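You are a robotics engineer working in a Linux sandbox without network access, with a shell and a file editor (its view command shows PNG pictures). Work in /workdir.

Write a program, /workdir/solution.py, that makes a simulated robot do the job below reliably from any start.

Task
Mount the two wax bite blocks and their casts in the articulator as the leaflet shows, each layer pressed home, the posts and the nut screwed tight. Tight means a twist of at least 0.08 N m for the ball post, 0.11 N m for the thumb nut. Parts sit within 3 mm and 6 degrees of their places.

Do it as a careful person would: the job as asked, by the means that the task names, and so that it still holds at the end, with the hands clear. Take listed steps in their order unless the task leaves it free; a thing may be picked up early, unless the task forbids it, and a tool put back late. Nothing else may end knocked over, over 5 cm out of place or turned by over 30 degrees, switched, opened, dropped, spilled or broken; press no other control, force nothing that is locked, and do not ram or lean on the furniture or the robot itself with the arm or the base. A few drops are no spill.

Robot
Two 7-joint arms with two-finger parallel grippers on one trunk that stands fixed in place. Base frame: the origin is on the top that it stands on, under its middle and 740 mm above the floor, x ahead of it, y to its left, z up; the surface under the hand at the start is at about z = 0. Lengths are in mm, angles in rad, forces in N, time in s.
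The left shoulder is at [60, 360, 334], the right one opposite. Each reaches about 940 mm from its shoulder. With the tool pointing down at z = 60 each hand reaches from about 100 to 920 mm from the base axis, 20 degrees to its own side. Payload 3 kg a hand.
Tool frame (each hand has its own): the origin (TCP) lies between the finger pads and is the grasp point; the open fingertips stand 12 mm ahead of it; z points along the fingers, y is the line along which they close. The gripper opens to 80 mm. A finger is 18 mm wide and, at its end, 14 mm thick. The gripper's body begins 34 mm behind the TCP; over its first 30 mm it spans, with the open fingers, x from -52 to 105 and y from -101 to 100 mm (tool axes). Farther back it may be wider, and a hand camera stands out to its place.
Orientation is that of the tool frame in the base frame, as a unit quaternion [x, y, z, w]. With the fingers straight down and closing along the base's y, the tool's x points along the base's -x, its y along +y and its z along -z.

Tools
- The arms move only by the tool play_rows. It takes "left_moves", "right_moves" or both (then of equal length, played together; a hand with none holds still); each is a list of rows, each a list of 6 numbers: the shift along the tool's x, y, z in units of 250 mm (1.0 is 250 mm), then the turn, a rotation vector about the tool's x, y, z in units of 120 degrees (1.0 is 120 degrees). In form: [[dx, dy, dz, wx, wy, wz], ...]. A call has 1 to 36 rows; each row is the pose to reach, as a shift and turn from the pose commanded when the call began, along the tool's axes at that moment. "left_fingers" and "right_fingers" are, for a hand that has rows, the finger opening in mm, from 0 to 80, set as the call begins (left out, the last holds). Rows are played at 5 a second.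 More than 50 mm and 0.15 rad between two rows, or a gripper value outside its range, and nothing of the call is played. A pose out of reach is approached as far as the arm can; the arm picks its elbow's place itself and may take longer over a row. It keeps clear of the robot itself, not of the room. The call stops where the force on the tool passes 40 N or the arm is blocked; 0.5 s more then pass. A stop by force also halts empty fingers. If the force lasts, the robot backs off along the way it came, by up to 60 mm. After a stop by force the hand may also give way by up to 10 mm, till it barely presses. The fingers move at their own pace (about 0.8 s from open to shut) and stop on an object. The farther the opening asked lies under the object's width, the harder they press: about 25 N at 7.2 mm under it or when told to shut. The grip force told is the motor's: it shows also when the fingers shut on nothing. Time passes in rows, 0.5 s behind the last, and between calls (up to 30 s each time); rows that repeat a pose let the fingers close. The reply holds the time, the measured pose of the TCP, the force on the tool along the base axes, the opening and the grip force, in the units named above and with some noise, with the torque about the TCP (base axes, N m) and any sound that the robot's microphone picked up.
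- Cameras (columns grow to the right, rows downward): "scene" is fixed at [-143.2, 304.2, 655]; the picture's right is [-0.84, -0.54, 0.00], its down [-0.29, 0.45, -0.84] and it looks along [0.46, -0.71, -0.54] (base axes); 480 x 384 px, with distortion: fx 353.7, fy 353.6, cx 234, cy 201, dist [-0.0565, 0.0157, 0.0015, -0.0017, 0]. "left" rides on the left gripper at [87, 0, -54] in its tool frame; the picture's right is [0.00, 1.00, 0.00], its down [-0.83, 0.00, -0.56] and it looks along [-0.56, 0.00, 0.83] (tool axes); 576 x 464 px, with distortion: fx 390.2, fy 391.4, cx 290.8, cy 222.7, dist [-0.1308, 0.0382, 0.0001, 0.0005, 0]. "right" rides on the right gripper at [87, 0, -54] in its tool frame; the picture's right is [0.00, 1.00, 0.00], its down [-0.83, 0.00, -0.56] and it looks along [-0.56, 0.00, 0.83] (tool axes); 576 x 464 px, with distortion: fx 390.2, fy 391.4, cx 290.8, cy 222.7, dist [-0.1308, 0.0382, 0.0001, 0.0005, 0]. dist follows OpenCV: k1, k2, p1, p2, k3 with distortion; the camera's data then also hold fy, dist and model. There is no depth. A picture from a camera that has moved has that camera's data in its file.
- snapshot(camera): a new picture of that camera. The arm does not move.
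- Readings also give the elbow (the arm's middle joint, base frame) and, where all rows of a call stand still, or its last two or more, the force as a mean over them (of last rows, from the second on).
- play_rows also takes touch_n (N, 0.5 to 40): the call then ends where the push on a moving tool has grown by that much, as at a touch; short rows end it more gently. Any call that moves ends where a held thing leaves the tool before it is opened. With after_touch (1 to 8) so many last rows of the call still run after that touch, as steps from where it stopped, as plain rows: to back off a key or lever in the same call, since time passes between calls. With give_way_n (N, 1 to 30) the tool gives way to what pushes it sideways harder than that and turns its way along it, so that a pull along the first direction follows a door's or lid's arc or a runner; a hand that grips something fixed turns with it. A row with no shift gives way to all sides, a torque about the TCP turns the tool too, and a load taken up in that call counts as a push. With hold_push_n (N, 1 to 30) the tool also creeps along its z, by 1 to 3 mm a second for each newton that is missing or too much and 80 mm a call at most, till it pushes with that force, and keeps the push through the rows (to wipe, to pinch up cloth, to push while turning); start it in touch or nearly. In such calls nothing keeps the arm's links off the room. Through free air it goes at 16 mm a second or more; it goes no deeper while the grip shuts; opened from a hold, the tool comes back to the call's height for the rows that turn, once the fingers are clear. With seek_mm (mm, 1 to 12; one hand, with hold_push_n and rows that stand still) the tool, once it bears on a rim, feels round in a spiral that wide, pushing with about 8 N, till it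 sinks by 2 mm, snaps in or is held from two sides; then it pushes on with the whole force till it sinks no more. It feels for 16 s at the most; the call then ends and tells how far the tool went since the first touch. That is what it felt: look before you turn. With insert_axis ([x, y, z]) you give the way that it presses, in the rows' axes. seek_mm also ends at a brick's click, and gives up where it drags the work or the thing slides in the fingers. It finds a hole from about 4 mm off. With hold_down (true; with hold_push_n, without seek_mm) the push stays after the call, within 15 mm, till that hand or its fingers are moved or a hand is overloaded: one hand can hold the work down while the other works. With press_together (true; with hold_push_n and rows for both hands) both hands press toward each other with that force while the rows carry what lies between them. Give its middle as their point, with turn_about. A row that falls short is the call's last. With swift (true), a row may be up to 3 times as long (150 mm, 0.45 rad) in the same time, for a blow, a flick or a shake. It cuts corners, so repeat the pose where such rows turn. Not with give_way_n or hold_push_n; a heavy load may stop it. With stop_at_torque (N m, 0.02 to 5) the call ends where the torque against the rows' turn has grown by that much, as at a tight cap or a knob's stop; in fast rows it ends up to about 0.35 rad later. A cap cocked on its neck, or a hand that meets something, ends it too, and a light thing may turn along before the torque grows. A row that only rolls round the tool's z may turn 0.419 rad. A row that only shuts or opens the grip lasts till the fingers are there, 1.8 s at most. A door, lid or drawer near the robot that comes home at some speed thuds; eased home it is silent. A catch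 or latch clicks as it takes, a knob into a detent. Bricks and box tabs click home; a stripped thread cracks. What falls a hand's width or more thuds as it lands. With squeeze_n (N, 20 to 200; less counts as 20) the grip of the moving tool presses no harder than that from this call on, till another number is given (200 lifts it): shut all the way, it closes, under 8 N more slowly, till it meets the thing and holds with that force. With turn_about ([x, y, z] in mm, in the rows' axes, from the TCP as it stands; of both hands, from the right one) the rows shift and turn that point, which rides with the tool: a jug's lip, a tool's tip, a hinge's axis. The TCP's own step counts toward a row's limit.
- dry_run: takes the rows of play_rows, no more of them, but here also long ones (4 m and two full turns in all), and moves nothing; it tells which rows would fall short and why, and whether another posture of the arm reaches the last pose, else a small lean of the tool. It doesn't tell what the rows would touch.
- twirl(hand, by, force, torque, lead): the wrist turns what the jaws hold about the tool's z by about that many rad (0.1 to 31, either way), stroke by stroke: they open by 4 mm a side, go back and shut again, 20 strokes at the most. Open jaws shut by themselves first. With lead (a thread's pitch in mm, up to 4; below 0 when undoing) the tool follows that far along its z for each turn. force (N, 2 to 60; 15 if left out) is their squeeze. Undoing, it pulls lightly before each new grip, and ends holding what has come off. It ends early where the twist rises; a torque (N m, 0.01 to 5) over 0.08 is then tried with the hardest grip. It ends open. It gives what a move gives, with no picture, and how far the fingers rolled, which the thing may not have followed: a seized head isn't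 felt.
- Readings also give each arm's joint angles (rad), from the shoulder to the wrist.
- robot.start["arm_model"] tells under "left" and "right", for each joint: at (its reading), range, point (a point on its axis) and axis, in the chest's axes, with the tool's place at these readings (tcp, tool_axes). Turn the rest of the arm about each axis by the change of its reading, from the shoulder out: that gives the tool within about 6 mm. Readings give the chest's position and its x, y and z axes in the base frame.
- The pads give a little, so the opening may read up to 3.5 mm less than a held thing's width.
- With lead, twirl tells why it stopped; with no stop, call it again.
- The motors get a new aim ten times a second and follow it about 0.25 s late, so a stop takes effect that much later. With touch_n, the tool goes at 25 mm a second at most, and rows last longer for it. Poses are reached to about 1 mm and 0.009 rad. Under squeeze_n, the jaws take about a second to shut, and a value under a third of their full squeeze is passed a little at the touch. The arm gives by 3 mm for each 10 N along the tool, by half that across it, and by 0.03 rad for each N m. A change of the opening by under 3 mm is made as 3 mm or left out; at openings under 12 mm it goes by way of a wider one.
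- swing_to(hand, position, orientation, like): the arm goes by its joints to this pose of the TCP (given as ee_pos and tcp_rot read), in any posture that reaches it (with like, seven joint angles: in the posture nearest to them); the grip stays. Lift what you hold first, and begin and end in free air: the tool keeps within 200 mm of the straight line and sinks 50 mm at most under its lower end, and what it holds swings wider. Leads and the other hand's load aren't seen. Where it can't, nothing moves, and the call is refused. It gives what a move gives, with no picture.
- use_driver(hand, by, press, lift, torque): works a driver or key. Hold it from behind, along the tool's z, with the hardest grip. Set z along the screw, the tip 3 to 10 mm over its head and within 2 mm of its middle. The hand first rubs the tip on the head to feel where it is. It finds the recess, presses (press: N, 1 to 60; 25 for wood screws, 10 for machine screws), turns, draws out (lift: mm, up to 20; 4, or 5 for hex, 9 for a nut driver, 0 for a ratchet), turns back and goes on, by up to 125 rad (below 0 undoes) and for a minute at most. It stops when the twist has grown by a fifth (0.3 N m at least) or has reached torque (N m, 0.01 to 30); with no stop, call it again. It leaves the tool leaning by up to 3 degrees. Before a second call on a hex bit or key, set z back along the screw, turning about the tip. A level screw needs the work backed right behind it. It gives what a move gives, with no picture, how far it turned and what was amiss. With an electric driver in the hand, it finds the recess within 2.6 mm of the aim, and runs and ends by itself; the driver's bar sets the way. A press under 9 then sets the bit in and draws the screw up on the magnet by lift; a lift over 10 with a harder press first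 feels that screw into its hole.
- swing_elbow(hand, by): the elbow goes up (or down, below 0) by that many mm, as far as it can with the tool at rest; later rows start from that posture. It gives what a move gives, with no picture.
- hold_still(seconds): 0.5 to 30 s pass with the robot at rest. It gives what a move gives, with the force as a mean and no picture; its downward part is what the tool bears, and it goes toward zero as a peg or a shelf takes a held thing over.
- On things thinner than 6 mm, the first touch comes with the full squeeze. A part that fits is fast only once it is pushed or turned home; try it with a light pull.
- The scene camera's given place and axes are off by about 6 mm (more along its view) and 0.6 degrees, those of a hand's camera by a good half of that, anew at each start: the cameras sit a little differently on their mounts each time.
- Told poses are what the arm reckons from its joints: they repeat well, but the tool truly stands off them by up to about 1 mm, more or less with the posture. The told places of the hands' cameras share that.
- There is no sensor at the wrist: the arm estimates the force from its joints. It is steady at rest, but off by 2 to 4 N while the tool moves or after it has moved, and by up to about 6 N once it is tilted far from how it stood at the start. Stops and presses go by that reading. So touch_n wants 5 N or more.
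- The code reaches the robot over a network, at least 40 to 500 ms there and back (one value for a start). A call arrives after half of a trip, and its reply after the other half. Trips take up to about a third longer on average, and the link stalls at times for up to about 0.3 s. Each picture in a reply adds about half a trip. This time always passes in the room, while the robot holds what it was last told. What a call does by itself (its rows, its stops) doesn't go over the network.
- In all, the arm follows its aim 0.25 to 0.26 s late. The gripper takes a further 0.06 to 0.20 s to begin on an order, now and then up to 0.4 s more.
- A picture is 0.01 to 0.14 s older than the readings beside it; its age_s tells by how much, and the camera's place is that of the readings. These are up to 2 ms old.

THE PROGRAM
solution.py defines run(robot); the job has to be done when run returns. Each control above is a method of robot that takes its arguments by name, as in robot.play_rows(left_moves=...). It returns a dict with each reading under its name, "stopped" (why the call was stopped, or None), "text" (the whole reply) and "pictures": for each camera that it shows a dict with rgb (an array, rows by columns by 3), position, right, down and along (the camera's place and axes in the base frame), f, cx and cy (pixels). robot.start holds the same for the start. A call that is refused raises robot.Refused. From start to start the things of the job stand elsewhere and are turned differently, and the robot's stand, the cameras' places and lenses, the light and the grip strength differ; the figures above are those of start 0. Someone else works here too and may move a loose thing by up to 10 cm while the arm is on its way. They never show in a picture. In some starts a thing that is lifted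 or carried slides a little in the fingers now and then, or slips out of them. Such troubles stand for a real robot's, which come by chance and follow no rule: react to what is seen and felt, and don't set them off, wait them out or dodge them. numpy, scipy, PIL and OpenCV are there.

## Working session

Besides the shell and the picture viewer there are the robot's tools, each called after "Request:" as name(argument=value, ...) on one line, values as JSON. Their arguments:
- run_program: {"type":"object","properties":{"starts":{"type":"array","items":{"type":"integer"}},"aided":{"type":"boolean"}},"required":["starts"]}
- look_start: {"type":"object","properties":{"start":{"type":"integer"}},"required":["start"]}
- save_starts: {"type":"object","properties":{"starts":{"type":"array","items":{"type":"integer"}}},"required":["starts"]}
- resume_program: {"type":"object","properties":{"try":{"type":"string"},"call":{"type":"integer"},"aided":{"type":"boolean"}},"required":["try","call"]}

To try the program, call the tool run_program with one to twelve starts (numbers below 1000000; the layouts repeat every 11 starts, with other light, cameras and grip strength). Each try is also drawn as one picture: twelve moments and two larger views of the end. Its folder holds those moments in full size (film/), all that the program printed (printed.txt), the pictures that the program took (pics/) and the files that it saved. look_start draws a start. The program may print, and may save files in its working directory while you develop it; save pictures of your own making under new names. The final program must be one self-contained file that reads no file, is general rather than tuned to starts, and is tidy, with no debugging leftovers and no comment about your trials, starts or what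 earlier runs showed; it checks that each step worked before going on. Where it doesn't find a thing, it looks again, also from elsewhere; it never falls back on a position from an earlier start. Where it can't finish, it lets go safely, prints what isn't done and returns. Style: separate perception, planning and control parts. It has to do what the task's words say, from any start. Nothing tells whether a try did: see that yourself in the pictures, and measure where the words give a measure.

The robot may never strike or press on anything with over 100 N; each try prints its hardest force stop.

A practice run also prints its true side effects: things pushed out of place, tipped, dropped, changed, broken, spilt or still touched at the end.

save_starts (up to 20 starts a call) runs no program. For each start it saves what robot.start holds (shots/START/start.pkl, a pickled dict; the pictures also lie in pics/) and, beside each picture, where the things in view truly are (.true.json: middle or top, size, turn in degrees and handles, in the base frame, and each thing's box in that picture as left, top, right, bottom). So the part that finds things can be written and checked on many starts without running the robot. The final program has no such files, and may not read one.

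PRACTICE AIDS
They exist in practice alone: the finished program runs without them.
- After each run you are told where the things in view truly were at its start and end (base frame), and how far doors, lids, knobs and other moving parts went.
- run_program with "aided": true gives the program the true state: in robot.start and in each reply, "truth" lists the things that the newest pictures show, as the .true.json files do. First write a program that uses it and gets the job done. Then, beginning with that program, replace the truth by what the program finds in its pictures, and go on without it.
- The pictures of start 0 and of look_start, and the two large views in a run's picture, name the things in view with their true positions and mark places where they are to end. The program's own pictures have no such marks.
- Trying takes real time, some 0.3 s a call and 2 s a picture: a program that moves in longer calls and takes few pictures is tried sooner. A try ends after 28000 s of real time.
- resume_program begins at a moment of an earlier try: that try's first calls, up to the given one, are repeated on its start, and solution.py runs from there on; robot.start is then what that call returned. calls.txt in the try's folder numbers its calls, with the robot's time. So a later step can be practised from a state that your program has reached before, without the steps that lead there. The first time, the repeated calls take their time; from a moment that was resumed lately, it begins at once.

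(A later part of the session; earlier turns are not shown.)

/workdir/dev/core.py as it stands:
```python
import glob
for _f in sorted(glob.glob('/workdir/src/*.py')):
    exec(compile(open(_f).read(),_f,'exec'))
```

```bash
cd /workdir; cat src/60_job.py
```

```text
# ----------------------------------------------------------------------------------------------
# Handling: both arms, moving about and moving parts
# ----------------------------------------------------------------------------------------------

@dataclass
class Load:
    """A part in a hand, with its pose in the tool frame and the hold and pose in which it was taken."""
    arm: Arm
    part: Part
    in_hand: np.ndarray
    hold: Hold
    origin: np.ndarray

    @property
    def pose(self):
        return self.arm.pose @ self.in_hand

    def tool_for(self, goal, hold):
        """The tool pose that brings the part to the goal; a round part may turn so that the hand stays as planned."""
        yaw = yaw_of(hold.pose @ self.in_hand) if self.part.round else 0
        return goal @ turn("z", yaw) @ inverse(self.in_hand)


class Hands:
    def __init__(self, robot):
        self.sounds = []
        self.arms = {side: Arm(robot, side, self.sounds) for side in ("left", "right")}
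        self.bench = Bench(joined(arm.chain.column() for arm in self.arms.values()))
        self.planner = Planner({side: arm.chain for side, arm in self.arms.items()}, self.bench)
        self.things = self.bench.things
        self.load = None

    # Getting about

    def swing(self, arm, joints):
        """Go to a posture; if there is no direct way, by way of the parking place."""
        try:
            self.swing_directly(arm, joints)
        except Blocked:
            self.swing_directly(arm, self.planner.parks[arm.side])
            self.swing_directly(arm, joints)

    def swing_directly(self, arm, joints):
        if np.abs(arm.joints - joints).max() < 0.05:
            return
        load = self.load if self.load and self.load.arm is arm else None
        space = self.planner.space(arm.side, without(self.things, load and load.part))
        way = space.route(arm.joints, joints, arm.opening, load and (load.part.mesh, load.in_hand))
        if way is None:
            raise Blocked(f"there is no free way for the {arm.side} arm")
        risen, _, goal = arm.chain.forward([*way, joints])[0]
        if distance(arm.pose, risen) > 5 and not arm.glide(risen, pace=15):
            raise Setback(f"the {arm.side} hand was stopped as it rose")
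        arm.swing(way[1])
        if distance(arm.pose, goal) > 5:
            roomy = space.way_gap(joints, arm.opening, None) > 15
            if not (arm.glide(goal, pace=15) if roomy else arm.creep(goal)):
                raise Setback(f"the {arm.side} hand was stopped as it sank")

    def park(self, arm):
        self.swing(arm, self.planner.parks[arm.side])

    def hover(self, arm, tool, height):
        """Bring the tool over a pose, in a posture from which it can go straight down."""
        self.park(next(other for other in self.arms.values() if other is not arm))
        joints, strain = arm.chain.postures(*(above(tool, z) for z in (height, height / 2, 0)))
        if not np.isfinite(strain[0]):
            raise Blocked(f"the {arm.side} arm does not reach")
        self.swing(arm, joints[0])
        self.check_load()
        if not arm.can_reach(tool):
            raise Blocked(f"the {arm.side} arm cannot go down there")

    def approach(self, part, hold):
        """Bring the open hand over a part and return the arm with its picture."""
        arm = self.arms[hold.side]
        arm.open_to(hold.grip.opening)
        with self.planner.trying(part, hold):
            self.hover(arm, self.things[part] @ hold.pose, HOVER)
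        return arm, arm.look()

    # Looking round

    def get_ready(self):
        """Park the arms and find out how their cameras sit."""
        for arm in sorted(self.arms.values(), key=lambda arm: -arm.pose[0, 3]):
            arm.glide(at_height(arm.pose, max(arm.pose[2, 3], 380)))
            arm.swing(self.planner.parks[arm.side])
        for arm in self.arms.values():
            fits = []
            while len(fits) < 3 and not any(fit.support > 0.5 for fit in fits):
                if fits:
                    arm.glide(shift(60, 0, -40) @ arm.pose @ turn("z", 25))
                views = []
                for opening in (20, 50, 80):
                    arm.open_to(opening)
                    views.append(arm.look())
                fits.append(camera_correction(views))
            arm.correction = best_fit(fits).pose

    def overview(self, x, offset):
        """Pictures from straight above along the bench; each arm takes those of its side."""
        shots = []
        for side, ys in (("left", (80, 320, 560)), ("right", (-160, -400, -640))):
            arm, views = self.arms[side], []
            self.park(self.arms["right" if side == "left" else "left"])
            arm.open_to(80)
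            for y in ys:
                camera = pose_of((x, y + offset, 450), [[0, 1, 0], [1, 0, 0], [0, 0, -1]])
                joints, strain = arm.chain.postures(camera @ inverse(CAMERA_MOUNT))
                if np.isfinite(strain[0]):
                    with contextlib.suppress(Blocked):
                        self.swing(arm, joints[0])
                        views.append(arm.look())
            if views and arm.mat is None:
                arm.mat = mat_hue(views)
            shots += [(view, arm.mat) for view in views]
        return Overview(shots)

    def survey(self, mounted):
        """Find everything anew; if something is missing, look again from elsewhere."""
        for station in ((330, 0), (400, 120)):
            with contextlib.suppress(NotFound):
                return self.bench.survey(self.overview(*station), mounted)
        self.bench.survey(self.overview(260, -60), mounted)

    # Taking and setting down

    def check_load(self):
        if self.load and self.load.arm.opening < 4:
            part, self.load = self.load.part, None
            raise Setback(f"the {part.name} slipped out of the fingers")

    def take(self, part, hold):
        arm, view = self.approach(part, hold)
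        seen = self.bench.locate_standing(view, part)
        with self.planner.trying(part, hold):
            if not arm.creep(above(seen @ hold.pose, 30), seen @ hold.pose):
                raise Blocked(f"the hand did not get down to the {part.name}")
        arm.grasp(part.squeeze)
        if abs(arm.opening - hold.grip.width) > 5:
            raise Setback(f"the fingers did not close on the {part.name} as they should")
        self.load = Load(arm, part, inverse(arm.pose) @ seen, hold, seen)
        return arm

    def pick_up(self, part, hold):
        arm, height = self.take(part, hold), lift_height(part, self.things)
        if not arm.creep(shift(*height * self.load.origin[:3, 2]) @ arm.pose, touch=20):
            raise Setback(f"the {part.name} was held back as it was lifted")
        self.check_load()

    def look_at_load(self):
        load = self.load
        self.check_load()
        view = load.arm.look()
        load.in_hand = measure_held(view, load.part, load.in_hand)
        self.things[load.part] = load.pose
        return view

    def let_go(self):
        load, self.load = self.load, None
        self.things[load.part] = load.pose
        self.back_off(load.arm, load.hold.grip.opening)

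    @staticmethod
    def back_off(arm, opening):
        arm.open_to(opening)
        arm.creep(above(arm.pose, HOVER), touch=20)

    def set_down(self, spot, hold):
        load, arm = self.load, self.load.arm
        self.hover(arm, spot @ hold.pose, HOVER)
        view = self.look_at_load()
        in_rack = rack_hole_at(load.part, spot, self.things) is not None
        if in_rack:
            self.bench.locate(view, RACK)
            spot = rack_hole_at(load.part, spot, self.things)
        tool = load.tool_for(spot, hold)
        if arm.creep(above(tool, 4), touch=6 if in_rack else 9):
            arm.ease(arm.press(5, tool[2, 3] - 4))
        elif in_rack:
            arm.seek(8)
        if arm.pose[2, 3] > tool[2, 3] + 8:
            raise Setback(f"the spot for the {load.part.name} is not free")
        self.let_go()
        self.things[load.part] = at_height(level(self.things[load.part]), spot[2, 3])

    def relocate(self, move):
        """Carry a loose part to another spot; the base, which is heavy, is only raised a little and dragged."""
        if move.part is not BASE:
            self.pick_up(move.part, move.take)
            with self.planner.trying(move.part, move.put):
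                return self.set_down(move.goal, move.put)
        arm = self.take(BASE, move.take)
        goal = self.load.tool_for(at_height(move.goal, self.load.origin[2, 3]), move.put)
        arm.glide(above(arm.pose, 1.5), above(goal, 1.5), goal, pace=4, spin_pace=2)
        self.let_go()
        self.bench.locate(arm.look(), BASE)

    def come_clear(self):
        """After a setback: put back what is held, and lift the hands off the work."""
        load = self.load
        if load and load.part is not BASE:
            with contextlib.suppress(Setback):
                self.check_load()
                load.arm.creep(above(load.arm.pose, load.part.lead_in + 10), touch=20)
                self.set_down(level(load.origin), load.hold)
        if self.load:
            self.load.arm.creep(at_height(self.load.arm.pose, self.load.hold.pose[2, 3]), touch=6)
            self.let_go()
        for arm in self.arms.values():
            if arm.pose[2, 3] < 200:
                self.back_off(arm, min(80, arm.opening + 8 * arm.gripping))


# ----------------------------------------------------------------------------------------------
# The job
# ----------------------------------------------------------------------------------------------

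class Job(Hands):
    ATTEMPTS = 8

    def __init__(self, robot):
        super().__init__(robot)
        self.mounted, self.written_off, self.heard = [], 0, 0

    def run(self):
        try:
            self.get_ready()
            self.survey([])
            self.persist(self.make_room)
            for part in LEAFLET:
                self.persist(self.mount, part)
                self.mounted.append(part)
            print("The articulator is assembled.")
        except Setback as setback:
            print(f"Stopped: {setback}. Not done: {', '.join(part.name for part in LEAFLET[len(self.mounted):])}.")
        for arm in self.arms.values():
            with contextlib.suppress(Setback):
                self.park(arm)

    def persist(self, step, *arguments):
        """Do a step; after a setback come clear, look at everything anew and try again."""
        for attempts_left in reversed(range(self.ATTEMPTS)):
            try:
                return step(*arguments)
            except Setback as setback:
                self.come_clear()
                if not attempts_left:
                    raise
                print(f"Trying again: {setback}.")
                self.survey(self.mounted)

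    def make_room(self):
        for _ in range(4):
            move = self.planner.towards_room(self.things)
            if not move.take:
                break
            self.relocate(move)

    def mount(self, part):
        if not seated(part, self.things, part.thread + 2):
            self.put_on(self.bring(part))
            if not seated(part, self.things, part.thread + 2):
                raise Setback(f"the {part.name} did not land on its seat")
        if part.thread:
            self.tighten(part)
        if part is NUT:
            self.untwist()
        self.press_layers(part)
        if not seated(part, self.things):
            raise Setback(f"the {part.name} is not down on its seat")

    # Putting a part on

    def bring(self, part):
        """Take the part and hold it over its seat; returns the hold for putting it on."""
        for _ in range(6):
            move = self.planner.towards_mounting(part, self.things)
            if not move.take:
                break
            if move.part is part and distance(move.goal, seat_of(part, self.things)) < 1:
                self.pick_up(part, move.take)
                with self.planner.trying(part, move.put):
                    self.hover(self.load.arm, move.goal @ move.put.pose, approach_height(part))
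                return move.put
            self.relocate(move)
        self.planner.banned.clear()
        raise Setback(f"there is no room to take the {part.name} and put it on")

    def aim(self, hold):
        """Hold the load just over its seat, measure both in one picture, and return the tool pose for the seat.
        The pin is held beside its hole for that, where its tip shows against the plain top arm."""
        load, part = self.load, self.load.part
        self.look_at_load()
        station = above(seat_of(part, self.things) @ shift(y=20 * (part is PIN)), part.lead_in + 7)
        if not load.arm.creep(load.tool_for(station, hold)):
            raise Setback(f"the {part.name} touched something on its way")
        view = self.look_at_load()
        self.bench.locate_articulator(view, part)
        seat = seat_of(part, self.things)
        if part is PIN:
            load.in_hand = measure_tip(view, load.in_hand)
            seat[:2, 3] = apply(self.bench.locate(view, TOP_ARM, (1, 1, 0.1, 0.1, 0.1, 1)), (*PEG, 17))[:2]
        return load.tool_for(seat, hold)

    def lower(self, tool):
        """Bring the load down, feeling its way where it enters and where it lands; returns how high it stayed."""
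        arm, part, floor = self.load.arm, self.load.part, tool[2, 3]
        arm.arrive(above(tool, part.lead_in + 5), pace=5)
        arm.creep(above(tool, part.lead_in), touch=6)
        for _ in range(4):
            last = arm.pose[2, 3] < floor + 14
            load = arm.press(part.force, floor - 3 if last else arm.pose[2, 3] - 9, 0.7 if part in ON_WAX else 1.2)
            if last or load[2] >= part.force:
                break
            if not arm.glide(at_height(arm.pose, floor + 4), pace=2.5, touch_n=7):
                arm.glide(above(arm.pose, 3), rest=2)
        height = arm.pose[2, 3] - floor
        arm.ease(load)
        return height

    def put_on(self, hold):
        arm, part = self.load.arm, self.load.part
        for _ in range(3):
            height = self.lower(self.aim(hold))
            self.check_load()
            guided = part is PIN and height < PIN.lead_in - 25
            if guided or height < part.thread + 4 or (part.snaps and not self.loose_layers(part)):
                if part in ON_WAX:
                    self.bob(arm, part)
                self.let_go()
                return self.bench.inspect(arm.look(), part)
            arm.creep(above(arm.pose, part.lead_in + 7 - height), touch=20)
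        raise Setback(f"the {part.name} does not go down onto its seat")

    # Pressing home

    def loose_layers(self, part):
        """How many of the push fits up to this part have not been heard to snap home, or have popped out since."""
        fits = sum(other.snaps for other in {*self.mounted, part})
        return max(0, fits - self.sounds.count("snap") + self.sounds.count("pop") - self.written_off)

    def press_layers(self, part):
        """Work on the push fits until all have been heard to snap home. A new, firm one is pushed; the joints of the
        wax, which also pop out again under a side load, are seated anew through the top layer."""
        for attempt in range(6):
            if not self.loose_layers(part):
                break
            wax = part in ON_WAX or "pop" in self.sounds[self.heard:]
            if part.snaps and (not wax or attempt % 3 == 2):
                self.push_home(part, min(36, part.force + (16 if attempt else 9)))
            else:
                self.reseat(part, clamped=part in (NUT, PIN), depth=2.6 + 0.6 * attempt)
        if self.loose_layers(part):
            print(f"Not done: a layer was pressed, but not heard to snap home, as the {part.name} was mounted.")
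        self.written_off += self.loose_layers(part)
        self.heard = len(self.sounds)

    def push_home(self, part, force):
        hold = self.planner.mounted_hold(part, self.things, [part.push])
        arm, view = self.approach(part, hold)
        self.bench.inspect(view, part)
        tool = seat_of(part, self.things) @ level(off_seat(part, self.things)) @ hold.pose
        arm.creep(above(tool, 6))
        arm.press(force, tool[2, 3] - 10, step=1.5)
        arm.creep(above(tool, HOVER), touch=20)
        self.bench.inspect(arm.look(), part)

    def reseat(self, part, clamped, depth=2.6):
        """Take the top layer where it sits and seat the wax under it; unless the nut clamps it, also turn it straight."""
        top = part if part in LAYERS else TOP_PLATE
        grips = [ASTRIDE_TOP_ARM] if top is TOP_PLATE else [grip for grip in top.grips if not grip.rough]
        hold = self.planner.mounted_hold(top, self.things, grips)
        arm, view = self.approach(top, hold)
        seen = self.bench.locate_stack(view) if top is TOP_PLATE else self.bench.inspect(view, top)
        if not arm.creep(above(seen @ hold.pose, 20), seen @ hold.pose):
            raise Setback(f"the hand did not get down to the {top.name}")
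        arm.grasp(top.squeeze)
        twist = 0 if clamped else yaw_of(off_seat(top, self.things))
        self.bob(arm, part, depth, seen @ turn("z", -1.2 * twist) @ inverse(seen) if abs(twist) > 1.5 else None)
        self.back_off(arm, hold.grip.opening)
        view = arm.look()
        if top is TOP_PLATE:
            self.bench.locate_stack(view)
        if part in (top, NUT):
            self.bench.inspect(view, part)

    def bob(self, arm, part, depth=2.6, straighten=None):
        """Lift the held layer a little and lower it gently, down to so far under where it was: a wax joint that has
        popped out snaps home on the way down, but not under force."""
        height = 0.0
        for _ in range(3):
            if not self.loose_layers(part) and straighten is None:
                break
            arm.glide(above(arm.pose, 2.8 - height), pace=0.7, rest=2)
            if straighten is not None:
                arm.glide(straighten @ arm.pose, spin_pace=1, rest=2)
            height, straighten = 2.8, None
            while height > (-depth if self.loose_layers(part) else 0.5) and not arm.stopped:
                arm.glide(above(arm.pose, -0.6), rest=2)
                height -= 0.6
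        if height < -1:
            arm.glide(above(arm.pose, -height), pace=0.7)

    # Screwing

    def over_screw(self, part):
        """Bring the open hand down round a screw; returns the arm, its pose at the seat, the height and the stroke.
        The nut is turned about the axis that it should have, since its stud stands on the wax, which gives."""
        hold, stroke = self.planner.turning(part, self.things)
        height = np.clip(off_seat(part, self.things)[2, 3], 0, part.thread)
        self.things[part] = above(seat_of(part, self.things), height)
        arm, view = self.approach(part, hold)
        if part is NUT:
            self.bench.locate_stack(view)
        axis = seat_of(part, self.things) if part is NUT else self.bench.inspect(view, part)
        tool = seat_of(part, self.things) @ hold.pose
        tool[:2, 3] = apply(axis, (0, 0, hold.pose[2, 3]))[:2]
        arm.creep(above(tool, height))
        return arm, tool, height, stroke

    def tighten(self, part):
        """Screw a part down its stud, stroke by stroke, until it takes the torque."""
        arm, tool, height, stroke = self.over_screw(part)
        for turned in range(0, int(360 * (part.thread / PITCH + 5)), stroke):
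            if arm.gripping:
                arm.open_to(part.grips[0].opening)
            arm.glide(above(tool, max(0, height - turned * PITCH / 360)), spin_pace=8.4, rest=2)
            if arm.twirl(stroke, 20, part.torque):
                self.back_off(arm, part.grips[0].opening)
                view = arm.look()
                self.bench.inspect(view, part)
                return self.bench.locate_stack(view) if part is NUT else None
        raise Setback(f"the {part.name} does not get tight")

    def untwist(self):
        """The nut can drag the upper layers round; then slacken it, set them straight and tighten it again."""
        for _ in range(3):
            if abs(yaw_of(off_seat(TOP_PLATE, self.things))) < 3:
                break
            arm, tool, _, stroke = self.over_screw(NUT)
            arm.glide(arm.pose @ turn("z", min(stroke, 50)), rest=2)
            arm.grasp(NUT.squeeze)
            arm.glide(arm.pose @ turn("z", -min(stroke, 50)), spin_pace=3, rest=2)
            self.back_off(arm, NUT.grips[0].opening)
            self.reseat(NUT, clamped=False)
            self.tighten(NUT)


def run(robot):
    Job(robot).run()
```

```bash
cd /workdir; cat dev/rig.py; cat dev/e9.py; cat dev/e8.py; ls runs | tail -8; ls runs/$(ls runs | tail -1)
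```

```text
"""Development harness: traces the job into trace.txt, logs pictures and fits, prints a short summary."""
import sys,time,pickle,os,re,traceback,glob,shutil; sys.path.insert(0,'/workdir/dev')
import core
from lib2 import *
np.set_printoptions(precision=1,suppress=True,linewidth=220)
LOG=[]; R=None; OUT=open('trace.txt','w',buffering=1); J=None
def say(*a): print(f'[{R.n} {R.now:.0f}s]',*a,file=OUT)
def fmt(h): return f'{h.side[0]} w{h.grip.width:.0f}{"a" if h.grip.aside else ""} y{h.yaw:.0f} t{h.tilt} r{h.roll:.0f}' if h else '-'
def show(x):
    if isinstance(x,Part): return x.name
    if isinstance(x,Hold): return fmt(x)
    if isinstance(x,Arm): return x.side
    if isinstance(x,Move): return f'<{x.part.name} {x.cost:.1f} {fmt(x.take)} > {fmt(x.put)} @{show(x.goal)}>'
    if isinstance(x,np.ndarray): return str(np.r_[x[:3,3],yaw_of(x),lean_of(x)]) if x.shape==(4,4) else str(x)
    if isinstance(x,(tuple,list)): return '('+', '.join(map(show,x))+')'
    if isinstance(x,float): return f'{x:.2f}'
    if isinstance(x,(View,dict,Overview)) or callable(x): return '.'
    return str(x)[:60]
def trace(cls,*names,after=False):
    for n in names:
        def wrap_(f,n=n):
            def g(self,*a,**k):
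                if not after: say(n,*map(show,a))
                o=f(self,*a,**k)
                if after and o is not None: say(n,*map(show,a),'->',show(o))
                return o
            return g
        if hasattr(cls,n): setattr(cls,n,wrap_(getattr(cls,n)))
def watch_fit(name):
    f0=getattr(core,name)
    def fit(scenes,pose,doubt,frame=None,**k):
        f=f0(scenes,pose,doubt,frame,**k); who=sys._getframe(1).f_code.co_name; fr=pose if frame is None else frame
        if who in('<genexpr>','fit','fit_widening'): return f
        say(f'     fit {who} s={f.support:.2f} n={f.count} d={xyzr(inverse(fr)@f.pose@inverse(pose)@fr)}')
        if LOG: LOG[-1]['fits'].append((who,scenes[0][1].lofts,pose,f.pose,f.support,[(m.lofts,p) for m,p in scenes[0][2][:2]]))
        return f
    setattr(core,name,fit)
watch_fit('fit_edges'); watch_fit('fit_widening')
class Rig(Spy):
    def __init__(s,r,n=0): super().__init__(r); s.n=n; s.now=0
    def __getattr__(s,name):
        f=getattr(s.r,name)
        def g(**k):
            s.n+=1
            try: o=f(**k)
            except s.Refused as e: say(f'   ! refused {name}:',e); raise
            s.take(o); s.last=o; s.now=o.get('time') or s.now
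            if name=='dry_run' and 'fall short' in o['text']: say('   ! dry',o['text'][:300])
            e=extra(o['text']) if name not in('snapshot','dry_run') else ' '.join(name+' '+h for h in re.findall('heard:.*',o['text']))
            if e.strip() and not(name=='twirl' and 'stopped' not in e and 'heard' not in e): say('   !',e[:200])
            return o
        return g
_look=Arm.look
def look(a):
    v=_look(a); LOG.append(dict(pic=R.last['pictures'][a.side],cor=a.correction,w=a.opening,truth=R.last.get('truth'),side=a.side,n=R.n,fits=[])); return v
Arm.look=look
_press=Arm.press
def press_(a,limit,floor,*r,**k):
    F0=a.force; g=a.glide; rows=[]
    def glide(*x,**y):
        o=g(*x,**y); rows.append(f'{a.pose[2,3]-floor:.1f}:{(a.force-F0)[2]:.0f}({np.linalg.norm((a.force-F0)[:2]):.0f})'); return o
    a.glide=glide
    try: o=_press(a,limit,floor,*r,**k)
    finally: del a.glide
    say('   press over floor',' '.join(rows)); return o
Arm.press=press_
_grasp=Arm.grasp
def grasp(a,sq): _grasp(a,sq); say(f'   grasp w={a.opening} f={R.last[a.side+"_grasp_force"]}')
Arm.grasp=grasp
_init=Setback.__init__
def init(s,*a): _init(s,*a); say('SETBACK',*a)
Setback.__init__=init
def truth_line(parts):
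    if 'base' not in R.T: return ''
    B=inverse(tpose(R.T['base'])); o=[]
    for p in parts:
        ts=[t for t in (R.__dict__.get('posts',[]) if p.kind=='post' else [R.T.get(p.kind)]) if t]
        if not ts: continue
        d,t=min(((inverse(p.seat)@B@tpose(dict(t,yaw=t.get('yaw',0))),t) for t in ts),key=lambda x:np.linalg.norm(x[0][:3,3]))
        o.append(f"{p.kind[:3]+p.kind.split()[-1][0]} {d[0,3]:.0f},{d[1,3]:.0f},{d[2,3]:.0f}"+('' if p.round else f' y{yaw_of(d):.0f}')+(f" t{t.get('tilt')}" if t.get('tilt') else ''))
    return ' | '.join(o)
_mount=Job.mount
def mount(j,part):
    say('=====',part.name); _mount(j,part); say('TRUE',truth_line([*j.mounted,part]),'loose',j.written_off)
    pickle.dump(dict(n=R.n,things={k.name:v for k,v in j.things.items()},fix=j.bench.fixtures,bare=j.bench.bare,arms={k:(a.correction,a.mat) for k,a in j.arms.items()},sounds=j.sounds,off=j.written_off),open(f'state{len(j.mounted)+1}.pkl','wb'))
Job.mount=mount
trace(Hands,'take','set_down','survey','come_clear'); trace(Job,'put_on','tighten','push_home','reseat','bob')
trace(Planner,'towards_mounting','towards_room','turning','mounted_hold',after=True); trace(Job,'lower',after=True)
_inspect=Bench.inspect
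def inspect(b,view,part):
    o=_inspect(b,view,part); say('inspect',part.name,show(off_seat(part,b.things))); return o
Bench.inspect=inspect
def begin(robot,n=0):
    global R,J
    R=Rig(robot,n); J=Job(R); return J
def restore(j,run,done):
    s=pickle.load(open(f'/workdir/runs/{run}/state{done}.pkl','rb')); R.n=s['n']
    j.things.update({p:s['things'][p.name] for p in(BASE,RACK,*LEAFLET)}); j.bench.fixtures,j.bench.bare=s['fix'],s['bare']; j.mounted+=LEAFLET[:done]; j.sounds+=s['sounds']; j.written_off=s['off']; j.heard=len(j.sounds)
    for k,a in j.arms.items(): a.correction,a.mat=s['arms'][k]
def finish():
    pickle.dump(LOG,open('log.pkl','wb')); print(f'{R.now:.0f}s',J.sounds.count('snap'),'snaps',J.sounds.count('pop'),'pops',J.sounds.count('thud'),'thuds',truth_line(LEAFLET))
def run(robot):
    j=begin(robot)
    try: j.run()
    except Exception: traceback.print_exc(file=OUT); print(traceback.format_exc()[-400:])
    finally: finish()
_stack=Bench.locate_stack
def stack(b,view):
    o=_stack(b,view); say('stack',show(off_seat(TOP_PLATE,b.things)),'TRUE',truth_line(LEAFLET[2:6]+(TOP_ARM,))); return o
Bench.locate_stack=stack
def resume(robot,run,done,extra=lambda j:None):
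    j=begin(robot); restore(j,run,done); extra(j)
    try:
        for part in LEAFLET[done:]:
            j.persist(j.mount,part); j.mounted.append(part)
    except Exception: traceback.print_exc(file=OUT); print(traceback.format_exc()[-400:])
    finally: finish()
from e8 import *
class Y(X):
    def __init__(s,robot):
        super().__init__(robot,'left',LEAFLET[1:6]); j=s.j; a=s.a; restore(j,'043_start57',10); s.n=len(j.sounds)
        j.things[NUT]=above(seat_of(NUT,j.things),5.5); a.glide(above(a.pose,50)); s.turned=0
    def loose(s): return s.j.loose_layers(NUT)
    def pop(s,least=2):
        j,a=s.j,s.a; arm,tool,height,stroke=j.over_screw(NUT)
        for k in range(7):
            if a.gripping: a.open_to(40)
            a.glide(above(tool,5.5-s.turned/360),spin_pace=8.4,rest=2); a.twirl(stroke,20,.165); s.turned+=stroke
            if s.loose() and k>=least: break
        s.say('STROKES',k+1,j.sounds[s.n:]); s.n=len(j.sounds); j.back_off(a,40)
    def grip(s):
        j,a=s.j,s.a
        hold=j.planner.mounted_hold(TOP_PLATE,j.things,[ASTRIDE_TOP_ARM]); _,v=j.approach(TOP_PLATE,hold); seen=j.bench.locate_stack(v)
        s.twist=yaw_of(off_seat(TOP_PLATE,j.things)); s.say('  seen',show(off_seat(TOP_PLATE,j.things)))
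        a.creep(above(seen@hold.pose,20),seen@hold.pose); s.zero(); a.grasp(200); s.show('  grasp'); s.truth(); s.cmd=np.zeros(4); s.out=[]
    def to(s,x=None,y=None,z=None,rz=None,n=1,rest=2):
        p=np.array([c if v is None else v for v,c in zip((x,y,z,rz),s.cmd)],float); d=p-s.cmd
        rows=[[*(d[:3]*(i+1)/n/250),0,0,d[3]*(i+1)/n/120] for i in range(n)]; s.a.play([list(map(float,r)) for r in rows+rows[-1:]*rest]); s.cmd=p
        q,F,snd=s.state(); s.out.append(f'{q[2]:.1f}'+(f'/{q[5]:.1f}°' if rz is not None else '')+f':{F[2]:.0f}'+(f' {snd.upper()}' if snd else '')); return 'snap' in snd
    def flush(s,tag): s.say('  ',tag,' '.join(s.out)); s.out=[]
    def down(s,z0,z1,step=1.1):
        return any(s.to(z=z) for z in np.arange(z0,z1+.01,step))
import sys; sys.path.insert(0,'/workdir/dev')
from rig import *
import rig
O=open('x.txt','w',buffering=1)
class X:
    def __init__(s,robot,side,parts=LEAFLET[2:6]):
        s.j=begin(robot); s.a=s.j.arms[side]; s.R=rig.R; s.n=0; s.parts=parts; s.zero()
    def still(s,t=0.6): s.a.note(s.R.hold_still(seconds=t))
    def zero(s): s.still(); a=s.a; s.P=a.pose; s.F=a.force; s.T=a.torque
    def state(s):
        a=s.a; Rm=s.P[:3,:3].T; d=inverse(s.P)@a.pose
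        snd=' '.join(s.j.sounds[s.n:]); s.n=len(s.j.sounds)
        return np.r_[d[:3,3],np.degrees(spin_of(d))],np.r_[Rm@(a.force-s.F),Rm@(a.torque-s.T)],snd
    def show(s,tag):
        p,F,snd=s.state(); f=lambda v,p:' '.join(f'{x:.{p}f}' for x in v)
        print(f'{tag}: p {f(p,1)} F {f(F[:3],1)} T {f(F[3:],2)} w{s.a.opening:.1f} {snd} {(s.a.stopped or "")[:40]}',file=O)
        return snd
    def step(s,x=0,y=0,z=0,rx=0,ry=0,rz=0,rest=3,**k):
        row=[x/250,y/250,z/250,rx/120,ry/120,rz/120]; s.a.play([row]*rest,**k)
    def go(s,n,axis,d,stop='',limit=99):
        i='x y z rx ry rz'.split().index(axis); out=[]
        for k in range(n):
            s.step(**{axis:d}); p,F,snd=s.state(); out.append(f'{p[i]:.1f}:{F[i]:.{1 if i<3 else 2}f}'+(f' {snd.upper()}' if snd else ''))
            if (stop and stop in snd) or s.a.stopped or F[i]*-np.sign(d)>limit: break
        print(f'{axis}{d:+}',' '.join(out),(s.a.stopped or '')[:40],file=O); return k+1
    def say(s,*a): print(*a,file=O)
    def truth(s):
        s.a.listen(s.R.snapshot(camera='scene')); print('  T',truth_line(s.parts),file=O)
062_start57
063_start57
064_start57
065_start57
066_start57
067_start57
068_start57
069_start57
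calls.txt
film
film.png
log.pkl
pics
printed.txt
solution.py
trace.txt
x.txt
```

```bash
cd /workdir; cat src/25_parts.py src/50_control.py
```

```text
# ----------------------------------------------------------------------------------------------
# The leaflet: what goes where, and where each part may be held
# ----------------------------------------------------------------------------------------------

@dataclass(frozen=True)
class Grip:
    """Where the pads meet a part: their middle (x, y), the height of their tips, and the turns about the
    part's z at which they may close (0 closes along y). A rough grip serves to carry but not to mount."""
    point: tuple
    turns: tuple
    width: float
    opening: float
    cost: float = 0.0
    rough: bool = False
    aside: float = 0.0

    def pose(self, yaw, tilt, roll=0.0):
        """The tool in the part's frame; a positive tilt raises the camera's side of the hand."""
        reach = 9 * (np.cos(np.radians(tilt)) + abs(np.sin(np.radians(tilt))))
        middle = shift(*self.point) @ turn("z", yaw) @ shift(self.aside * np.sign(tilt), 0, reach)
        return middle @ turn("x", roll) @ turn("y", tilt) @ DOWN @ shift(z=-PAD_CENTRE)


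def both_sides(point, yaw, *rest):
    """A grip and its mirror image."""
    return tuple(Grip((side * point[0], *point[1:]), (side * yaw, side * yaw + 180), *rest) for side in (1, -1))


@dataclass(frozen=True, eq=False)
class Part:
    """The seat is the part's pose in the base's frame; from lead_in above it on, the part may meet what guides it,
    and it goes down with the given force. The push is where the fingertips can press on it. A part either snaps
    home, or is screwed down its thread's length up to a torque, or just rests."""
    name: str
    kind: str
    seat: np.ndarray
    grips: tuple
    push: Grip = None
    snaps: bool = True
    thread: float = 0.0
    torque: float = 0.0
    lead_in: float = 6.0
    force: float = 20.0
    squeeze: float = 200.0
    rolls: tuple = (0,)

    @property
    def mesh(self):
        return MESHES[self.kind]

    @property
    def round(self):
        return self.kind in ROUND


WAX_FORCE = 10.0
ROUND = ("post", "incisal table", "thumb nut", "incisal pin")
ACROSS, ALONG, ALL_ROUND = (90, 270), (0, 180), tuple(range(0, 360, 10))
PLATE_GRIPS = (Grip((0, 0, 4), ACROSS, 69.7, 80, 0.2), Grip((0, 0, 4), ALONG, 57.6, 70),
               *both_sides((0, 0, 4), 35, 68.5, 80, 1.0), *both_sides((0, 0, 4), 60, 72, 80, 1.0),
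               Grip((0, 0, 4), ACROSS, 69.7, 80, 0.9, aside=7), Grip((0, 0, 4), ALONG, 57.6, 70, 0.7, aside=7))
BASE = Part("articulator base", "base", np.eye(4), (Grip((0, -46, 3.5), ACROSS, 71, 80),))
RACK = Part("post holder", "rack", np.eye(4), ())
LEAFLET = (
    Part("white-topped plate", "white plate", shift(z=13), PLATE_GRIPS,
         Grip((0, 0, 20), ACROSS, 0, 14)),
    Part("horseshoe cast", "horseshoe cast", shift(z=33), (Grip((0, 6, 5), ACROSS, 70, 80),),
         Grip((0, 0, 27), ACROSS, 0, 28)),
    Part("horseshoe bite block", "horseshoe block", shift(0, -7.8, 54.0), both_sides((20.8, 12, 10), 75, 10, 24),
         Grip((0, 5, 20.5), ACROSS, 0, 26), force=WAX_FORCE),
    Part("palate bite block", "palate block", shift(0, -7.8, 74.0),
         (Grip((0, 10, 4), ACROSS, 62, 74), Grip((0, 1, 4), ALONG, 51, 66, 0.5),
          Grip((0, 17, 7), ACROSS, 63, 76, 0.7, True), *both_sides((5.9, 8.5, 4), 124, 65, 78, 1.0, True)),
         Grip((0, 5, 20.3), ACROSS, 0, 26), force=WAX_FORCE, squeeze=20),
    Part("keyed cast", "keyed cast", shift(z=87.3),
         (Grip((0, 7, 8), ACROSS, 66, 78), Grip((0, -1, 8), ALONG, 58.5, 72), *both_sides((1.5, 4.5, 8), 125, 68, 80, 1.0)),
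         Grip((0, 0, 21.3), ACROSS, 0, 14), force=WAX_FORCE),
    Part("blue-topped plate", "blue plate", shift(z=108.5), PLATE_GRIPS,
         Grip((0, 0, 20.2), ACROSS, 0, 42)),
    *(Part(f"{name} ball post", "post", shift(*stud, 13), (Grip((0, 0, 79), ALL_ROUND, 18, 36),),
           snaps=False, thread=3, torque=0.125, lead_in=10, force=5) for name, stud in zip(("first", "second"), STUDS)),
    Part("incisal table", "incisal table", shift(*PEG, 13),
         (Grip((0, 0, 3), ALL_ROUND, 31.5, 44), Grip((0, 0, 3), ALL_ROUND, 31.5, 44, 0.3, aside=4)),
         Grip((0, 0, 13), ALL_ROUND, 0, 0), force=28),
    Part("top arm", "top arm", shift(z=119.5), (Grip((0, 24, 10.5), ACROSS, 32, 48),),
         snaps=False, lead_in=17.5, force=6, rolls=(0, -7, 7)),
    Part("thumb nut", "thumb nut", shift(z=136.5), (Grip((0, 0, 5.5), ALL_ROUND, 26, 40),),
         snaps=False, thread=5.5, torque=0.165, lead_in=10, force=5),
    Part("incisal pin", "incisal pin", shift(*PEG, 26), (Grip((0, 0, 114), ALL_ROUND, 14, 34),),
         snaps=False, lead_in=111, force=4.5),
)
TABLE, TOP_ARM, NUT, PIN = LEAFLET[-4:]
LAYERS, TOP_PLATE = LEAFLET[:6], LEAFLET[5]
FIRM, ON_WAX, UPPER = (BASE, *LEAFLET[:2], *LEAFLET[6:9]), LEAFLET[2:5], LEAFLET[3:6]
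ASTRIDE_TOP_ARM = Grip((0, 0, 11), ACROSS, 69.7, 80)
RACK_HOLES = {"post": (-55, 0, 55), "incisal pin": (-55, 55)}
KEY_MARKS = {"white plate": Mesh(*keys(20)), "blue plate": Mesh(*keys(20.2, [(0, 18)]))}


def without(things, part):
    return {other: pose for other, pose in things.items() if other is not part}


def seat_of(part, things):
    return things[BASE] @ part.seat


def on_articulator(part, things):
    return distance(things[part], seat_of(part, things)) < 14


def rack_holes(part, things):
    """The poses in which a post or the pin can stand in the rack."""
    return [things[RACK] @ shift(0, y, 6) for y in RACK_HOLES.get(part.kind, ())]


def rack_hole_at(part, pose, things):
    return next((hole for hole in rack_holes(part, things) if distance(hole, pose) < 15), None)


def off_seat(part, things):
    return inverse(seat_of(part, things)) @ things[part]


def seated(part, things, rise=0.0):
    """Whether the part is in its place, or no more than so much above it."""
    off = off_seat(part, things)
    return (np.hypot(*off[:2, 3]) < 2.5 and -3 < off[2, 3] < 2.5 + rise and lean_of(off) < 4
            and (part.round or abs(yaw_of(off)) < 4))


def before(part):
    """The base and what stands on it when it is the part's turn."""
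    return [BASE, *LEAFLET[:LEAFLET.index(part)]] if part in LEAFLET else [BASE]


def assembled(part, things):
    """The things as they will stand when it is the part's turn."""
    return {**things, **{other: seat_of(other, things) for other in before(part)}}


class Setback(Exception):
    """A step did not go as planned."""


class Blocked(Setback):
    """An arm cannot get to a pose."""


class NotFound(Setback):
    """The pictures do not show a thing."""


# ----------------------------------------------------------------------------------------------
# Control of one arm
# ----------------------------------------------------------------------------------------------

PITCH = 1.0


class Arm:
    def __init__(self, robot, side, sounds):
        self.robot, self.side, self.sounds = robot, side, sounds
        self.chain = Chain(robot.start, side)
        self.correction, self.mat = np.eye(4), None
        self.note(robot.start)

    def note(self, reply):
        side = self.side
        self.pose = pose_of(reply[f"{side}_ee_pos"], Rotation.from_quat(reply[f"{side}_tcp_rot"]).as_matrix())
        self.joints = np.array(reply[f"{side}_joint angles"])
        self.force, self.torque = np.array(reply[f"{side}_ft_force"]), np.array(reply[f"{side}_torque"])
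        self.opening, self.gripping = reply[f"{side}_width"], reply[f"{side}_grasp_force"] > 5
        self.stopped, self.fell_short = reply.get("stopped"), "out of reach" in reply["text"]
        self.listen(reply)

    def listen(self, reply):
        self.sounds += re.findall(r"snap|pop|crack|thud", " ".join(re.findall(r"heard:.*", reply["text"])))
        return reply

    def look(self):
        picture = self.listen(self.robot.snapshot(camera=self.side))["pictures"][self.side]
        return View(picture, self.correction, self.opening)

    def rows(self, targets, pace, spin_pace):
        """Rows that lead through the targets in steps of at most pace mm and spin_pace degrees."""
        poses = [self.pose]
        for target in targets:
            start = poses[-1]
            count = int(np.ceil(max(distance(start, target) / pace, angle(start, target) / spin_pace, 1e-6)))
            poses += [between(start, target, (index + 1) / count) for index in range(count)]
        steps = [inverse(self.pose) @ pose for pose in poses[1:]]
        return [[*map(float, step[:3, 3] / 250), *map(float, spin_of(step) / np.radians(120))] for step in steps]

    def play(self, rows, fingers=None, **options):
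        options[f"{self.side}_moves"] = rows
        if fingers is not None:
            options[f"{self.side}_fingers"] = float(fingers)
        self.note(self.robot.play_rows(**options))

    def can_reach(self, *targets):
        reply = self.listen(self.robot.dry_run(**{f"{self.side}_moves": self.rows(targets, 1000, 80)}))
        return "fall short" not in reply["text"]

    def glide(self, *targets, pace=20.0, spin_pace=7.0, rest=1, **options):
        """Move in straight lines; returns whether the arm ran to the end without a stop."""
        rows = self.rows(targets, pace, spin_pace)
        if len(rows) + rest > 36:
            return self.glide(*targets, pace=pace * 1.15, spin_pace=min(spin_pace * 1.15, 8.4), rest=rest, **options)
        self.play(rows + rows[-1:] * rest, **options)
        if self.fell_short and (distance(self.pose, targets[-1]) > 2 or angle(self.pose, targets[-1]) > 2):
            self.stopped = self.stopped or "out of reach"
        return not self.stopped

    def arrive(self, target, **options):
        """Move through free air and make sure that the tool is there."""
        self.glide(target, rest=2, **options)
        if not self.stopped and (distance(self.pose, target) > 0.3 or angle(self.pose, target) > 0.25):
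            self.glide(target, rest=2)
        if self.stopped or distance(self.pose, target) > 2 or angle(self.pose, target) > 1.5:
            raise Setback(f"the {self.side} hand did not get where it should ({self.stopped or 'out of reach'})")

    def set_fingers(self, opening, **options):
        self.play([[0.0] * 6] * 4, opening, **options)

    def swing(self, joints):
        """Go by the joints; where the robot refuses that, lead the tool along the same way."""
        tools = self.chain.forward(np.linspace(self.joints, joints, 9)[1:])[0]
        try:
            self.note(self.robot.swing_to(hand=self.side, position=tools[-1, :3, 3].tolist(), like=joints.tolist(),
                                          orientation=Rotation.from_matrix(tools[-1, :3, :3]).as_quat().tolist()))
        except self.robot.Refused:
            if not self.can_reach(*tools):
                raise Blocked(f"the {self.side} arm cannot get there") from None
            for pair in tools.reshape(-1, 2, 4, 4):
                if not self.glide(*pair):
                    break
        if self.stopped or distance(self.pose, tools[-1]) > 10:
            raise Setback(f"the {self.side} arm was stopped on its way")

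    def creep(self, *targets, touch=9.0):
        """Move at a pace at which a touch does no harm; returns whether nothing was touched."""
        return self.glide(*targets, pace=5.0, spin_pace=4.0, rest=2, touch_n=touch)

    def open_to(self, opening):
        for _ in range(3):
            if abs(self.opening - opening) > 2:
                self.set_fingers(opening)

    def grasp(self, squeeze):
        """Shut the fingers and wait until they stand still."""
        for _ in range(4):
            before = self.opening
            self.set_fingers(0, squeeze_n=squeeze)
            if abs(self.opening - before) < 0.4:
                break

    def press(self, limit, floor, step=1.2):
        """Push down step by step, giving way sideways, until the load reaches the limit, the tool is down at the
        floor or something is heard. Returns the load."""
        unloaded, drift, load, heard = self.force, np.zeros(2), np.zeros(3), len(self.sounds)
        for _ in range(30):
            aside = np.zeros(2)
            if load[2] > 3.5:
                drift += 0.05 * load[:2]
                aside = np.clip(drift + 0.1 * load[:2], -1, 1)
            self.glide(shift(*aside, -step) @ self.pose, rest=2)
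            load = self.force - unloaded
            if self.stopped or load[2] >= limit or self.pose[2, 3] < floor or self.sounds[heard:]:
                break
        return load

    def seek(self, force):
        """Feel round on a rim until the load sinks into the hole below."""
        self.play([[0.0] * 6] * 3, hold_push_n=force, seek_mm=4, insert_axis=(-self.pose[2, :3]).tolist())

    def twirl(self, degrees, squeeze, torque):
        """One screwing stroke, which ends with the fingers open; returns whether the torque was reached."""
        self.note(self.robot.twirl(hand=self.side, by=float(np.radians(degrees)), force=squeeze, torque=torque, lead=PITCH))
        return "torque asked" in (self.stopped or "")

    def ease(self, load):
        """Take a load off the tool."""
        self.glide(shift(*load / 3.3) @ self.pose, pace=2.0)
```

```bash
cd /workdir; grep -v "fit " runs/066_start57/trace.txt | cut -c1-220 | head -70
```

```text
[459 1135s] ===== thumb nut
[459 1135s] tighten thumb nut
[459 1135s] turning thumb nut . -> (l w26 y110 t0 r0, 80)
[462 1137s] stack [-1.5  0.1 -0.1  0.2  0. ] TRUE horb -1,-0,-1 y1 | palb -1,-0,-0 y0 | keyc -2,0,-0 y0 | blup -2,0,-1 y0 | topa -1,1,-1 y0
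[465 1148s]    ! heard: pop | fingers rolled: 1.047 | strokes: 1 | stopped: it has come off its thread and is still held
[523 1475s]    ! fingers rolled: 0.384 | strokes: 2 | stopped: the twist at the wrist rose to the torque asked for
[526 1480s] inspect thumb nut [-0.8 -0.6  0.7 -0.7  1. ]
[526 1480s] stack [-0.6 -0.1  0.2 -4.1  0. ] TRUE horb -1,-0,-1 y-3 | palb -1,-0,-0 y-4 | keyc -1,0,-0 y-4 | blup -1,0,-1 y-4 | topa 0,0,-1 y1
[526 1480s] turning thumb nut . -> (l w26 y110 t0 r0, 80)
[529 1484s] stack [-0.7  0.1 -0.3 -3.5  0. ] TRUE horb -1,-0,-1 y-3 | palb -1,-0,-0 y-4 | keyc -1,0,-0 y-4 | blup -1,0,-1 y-4 | topa 0,0,-1 y1
[533 1494s]    grasp w=25.0 f=42.7
[536 1504s] reseat thumb nut
[536 1504s] mounted_hold blue-topped plate . (Grip(point=(0, 0, 11), turns=(90, 270), width=69.7, opening=) -> l w70 y90 t0 r0
[540 1508s] stack [-0.1 -0.2 -0.3 -3.5  0. ] TRUE horb -0,-0,-1 y-3 | palb -1,-0,-0 y-3 | keyc 0,-0,-0 y-3 | blup 0,-0,-1 y-3 | topa 1,0,-1 y1
[543 1516s]    grasp w=69.1 f=42.9
[543 1516s] bob left thumb nut 2.60 [-11.7 -19.7   0.    4.2   0. ]
[578 1572s] stack [-0.5 -0.1  0.   0.5  0. ] TRUE horb 0,-0,-1 y1 | palb -1,-0,-0 y1 | keyc -1,0,-0 y1 | blup -1,0,-1 y1 | topa -1,1,-1 y0
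[578 1572s] inspect thumb nut [-0.4 -0.5  0.5  0.1  1.2]
[578 1572s] tighten thumb nut
[578 1572s] turning thumb nut . -> (l w26 y110 t0 r0, 80)
[583 1579s] stack [-0.7  0.1 -0.5  0.6  0. ] TRUE horb 0,-0,-1 y1 | palb -1,-0,-0 y1 | keyc -1,0,-0 y1 | blup -1,0,-1 y1 | topa -1,1,-1 y0
[586 1598s]    ! fingers rolled: 0.384 | strokes: 2 | stopped: the twist at the wrist rose to the torque asked for
[589 1603s] inspect thumb nut [-0.1 -0.3  0.2 -0.4  1. ]
[589 1603s] stack [-0.1 -0.6  0.1  0.6  0. ] TRUE horb 0,-0,-1 y1 | palb 0,-0,-0 y1 | keyc 0,-0,-0 y1 | blup 0,-0,-1 y1 | topa 0,0,-1 y1
[589 1603s] reseat thumb nut
[589 1603s] mounted_hold blue-topped plate . (Grip(point=(0, 0, 11), turns=(90, 270), width=69.7, opening=) -> l w70 y90 t0 r0
[593 1608s] stack [-0.2 -0.8  0.1  0.7  0. ] TRUE horb 0,-0,-1 y1 | palb 0,-0,-0 y1 | keyc 0,-0,-0 y1 | blup 0,-0,-1 y1 | topa 0,0,-1 y1
[596 1616s]    grasp w=69.1 f=42.6
[596 1616s] bob left thumb nut 2.60 None
[630 1668s] stack [-0.9 -0.3 -0.1  0.2  0. ] TRUE horb -1,-0,-1 y1 | palb -1,-0,-0 y0 | keyc -1,0,-0 y0 | blup -1,0,-1 y0 | topa -1,1,-1 y0
[630 1668s] inspect thumb nut [-0.5 -0.6  0.5 -0.3  1.2]
[630 1668s] reseat thumb nut
[630 1668s] mounted_hold blue-topped plate . (Grip(point=(0, 0, 11), turns=(90, 270), width=69.7, opening=) -> l w70 y90 t0 r0
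[632 1668s] stack [-0.9 -0.4 -0.1  0.2  0. ] TRUE horb -1,-0,-1 y1 | palb -1,-0,-0 y0 | keyc -1,0,-0 y0 | blup -1,0,-1 y0 | topa -1,1,-1 y0
[635 1677s]    grasp w=69.1 f=43.2
[635 1677s] bob left thumb nut 3.20 None
[672 1734s] stack [-1.2 -0.5 -0.2 -0.7  0. ] TRUE horb -1,-0,-1 y0 | palb -1,-0,-0 y-1 | keyc -1,0,-0 y0 | blup -1,0,-1 y0 | topa -1,1,-1 y0
[672 1734s] inspect thumb nut [-0.1 -0.7  0.6  0.5  1.3]
[672 1734s] reseat thumb nut
[672 1734s] mounted_hold blue-topped plate . (Grip(point=(0, 0, 11), turns=(90, 270), width=69.7, opening=) -> l w70 y90 t0 r0
[675 1736s] stack [-1.3 -0.5 -0.  -0.6  0. ] TRUE horb -1,-0,-1 y0 | palb -1,-0,-0 y-1 | keyc -1,0,-0 y0 | blup -1,0,-1 y0 | topa -1,1,-1 y0
[678 1744s]    grasp w=69.1 f=42.8
[678 1744s] bob left thumb nut 3.80 None
[690 1762s]    ! heard: snap
[691 1764s]    ! heard: pop
[694 1769s] stack [-0.9 -0.2 -0.1 -0.7  0. ] TRUE horb -1,-0,-1 y0 | palb -1,-0,-0 y-1 | keyc -1,0,-0 y0 | blup -1,0,-1 y0 | topa -1,1,-1 y0
[694 1769s] inspect thumb nut [-0.2 -0.4  0.3  1.2  0.9]
[694 1769s] reseat thumb nut
[694 1769s] mounted_hold blue-topped plate . (Grip(point=(0, 0, 11), turns=(90, 270), width=69.7, opening=) -> l w70 y90 t0 r0
[697 1771s] stack [-1.1 -0.3 -0.3 -0.7  0. ] TRUE horb -1,-0,-1 y0 | palb -1,-0,-0 y-1 | keyc -1,0,-0 y0 | blup -1,0,-1 y0 | topa -1,1,-1 y0
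[700 1780s]    grasp w=69.1 f=43.0
[700 1780s] bob left thumb nut 4.40 None
[743 1846s] stack [-1.2 -0.2 -0.2 -0.5  0. ] TRUE horb -1,-0,-1 y0 | palb -1,-0,-0 y0 | keyc -1,0,-0 y0 | blup -1,0,-1 y0 | topa -1,1,-1 y0
[743 1846s] inspect thumb nut [-0.2 -0.7  0.5  1.8  1.2]
[743 1846s] reseat thumb nut
[743 1846s] mounted_hold blue-topped plate . (Grip(point=(0, 0, 11), turns=(90, 270), width=69.7, opening=) -> l w70 y90 t0 r0
[745 1846s] stack [-1.2 -0.2 -0.3 -0.5  0. ] TRUE horb -1,-0,-1 y0 | palb -1,-0,-0 y0 | keyc -1,0,-0 y0 | blup -1,0,-1 y0 | topa -1,1,-1 y0
[748 1855s]    grasp w=69.1 f=42.9
[748 1855s] bob left thumb nut 5.00 None
[794 1927s] stack [-1.6 -0.3 -0.1 -0.8  0. ] TRUE horb -1,-1,-1 y0 | palb -2,-1,-0 y-1 | keyc -2,-1,-0 y0 | blup -2,-1,-1 y-1 | topa -2,-0,-1 y-1
[794 1927s] inspect thumb nut [-0.1 -0.6  0.6  2.7  1.1]
[794 1927s] reseat thumb nut
[794 1927s] mounted_hold blue-topped plate . (Grip(point=(0, 0, 11), turns=(90, 270), width=69.7, opening=) -> l w70 y90 t0 r0
[796 1927s] stack [-1.6 -0.6 -0.2 -0.8  0. ] TRUE horb -1,-1,-1 y0 | palb -2,-1,-0 y-1 | keyc -2,-1,-0 y0 | blup -2,-1,-1 y-1 | topa -2,-0,-1 y-1
[799 1936s]    grasp w=69.1 f=42.8
[799 1936s] bob left thumb nut 5.60 None
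[848 2012s] stack [-1.5 -0.7 -0.2 -0.7  0. ] TRUE horb -1,-1,-1 y0 | palb -2,-1,-0 y-1 | keyc -2,-1,-0 y-1 | blup -2,-1,-1 y-1 | topa -2,-0,-1 y-1
[848 2012s] inspect thumb nut [-0.  -0.6  0.5  3.6  1.1]
[848 2012s] TRUE whip 0,-0,-0 y0 | horc 0,-1,-0 y1 | horb -1,-1,-1 y0 | palb -2,-1,-0 y-1 | keyc -2,-1,-0 y-1 | blup -2,-1,-1 y-1 | posp -1,0,-0 | posp -1,-1,-0 | inct -0,-1,1 | topa -2,-0,-1 y-1 | thun -2,-1,-1 loose 1
[848 2012s] ===== incisal pin
```

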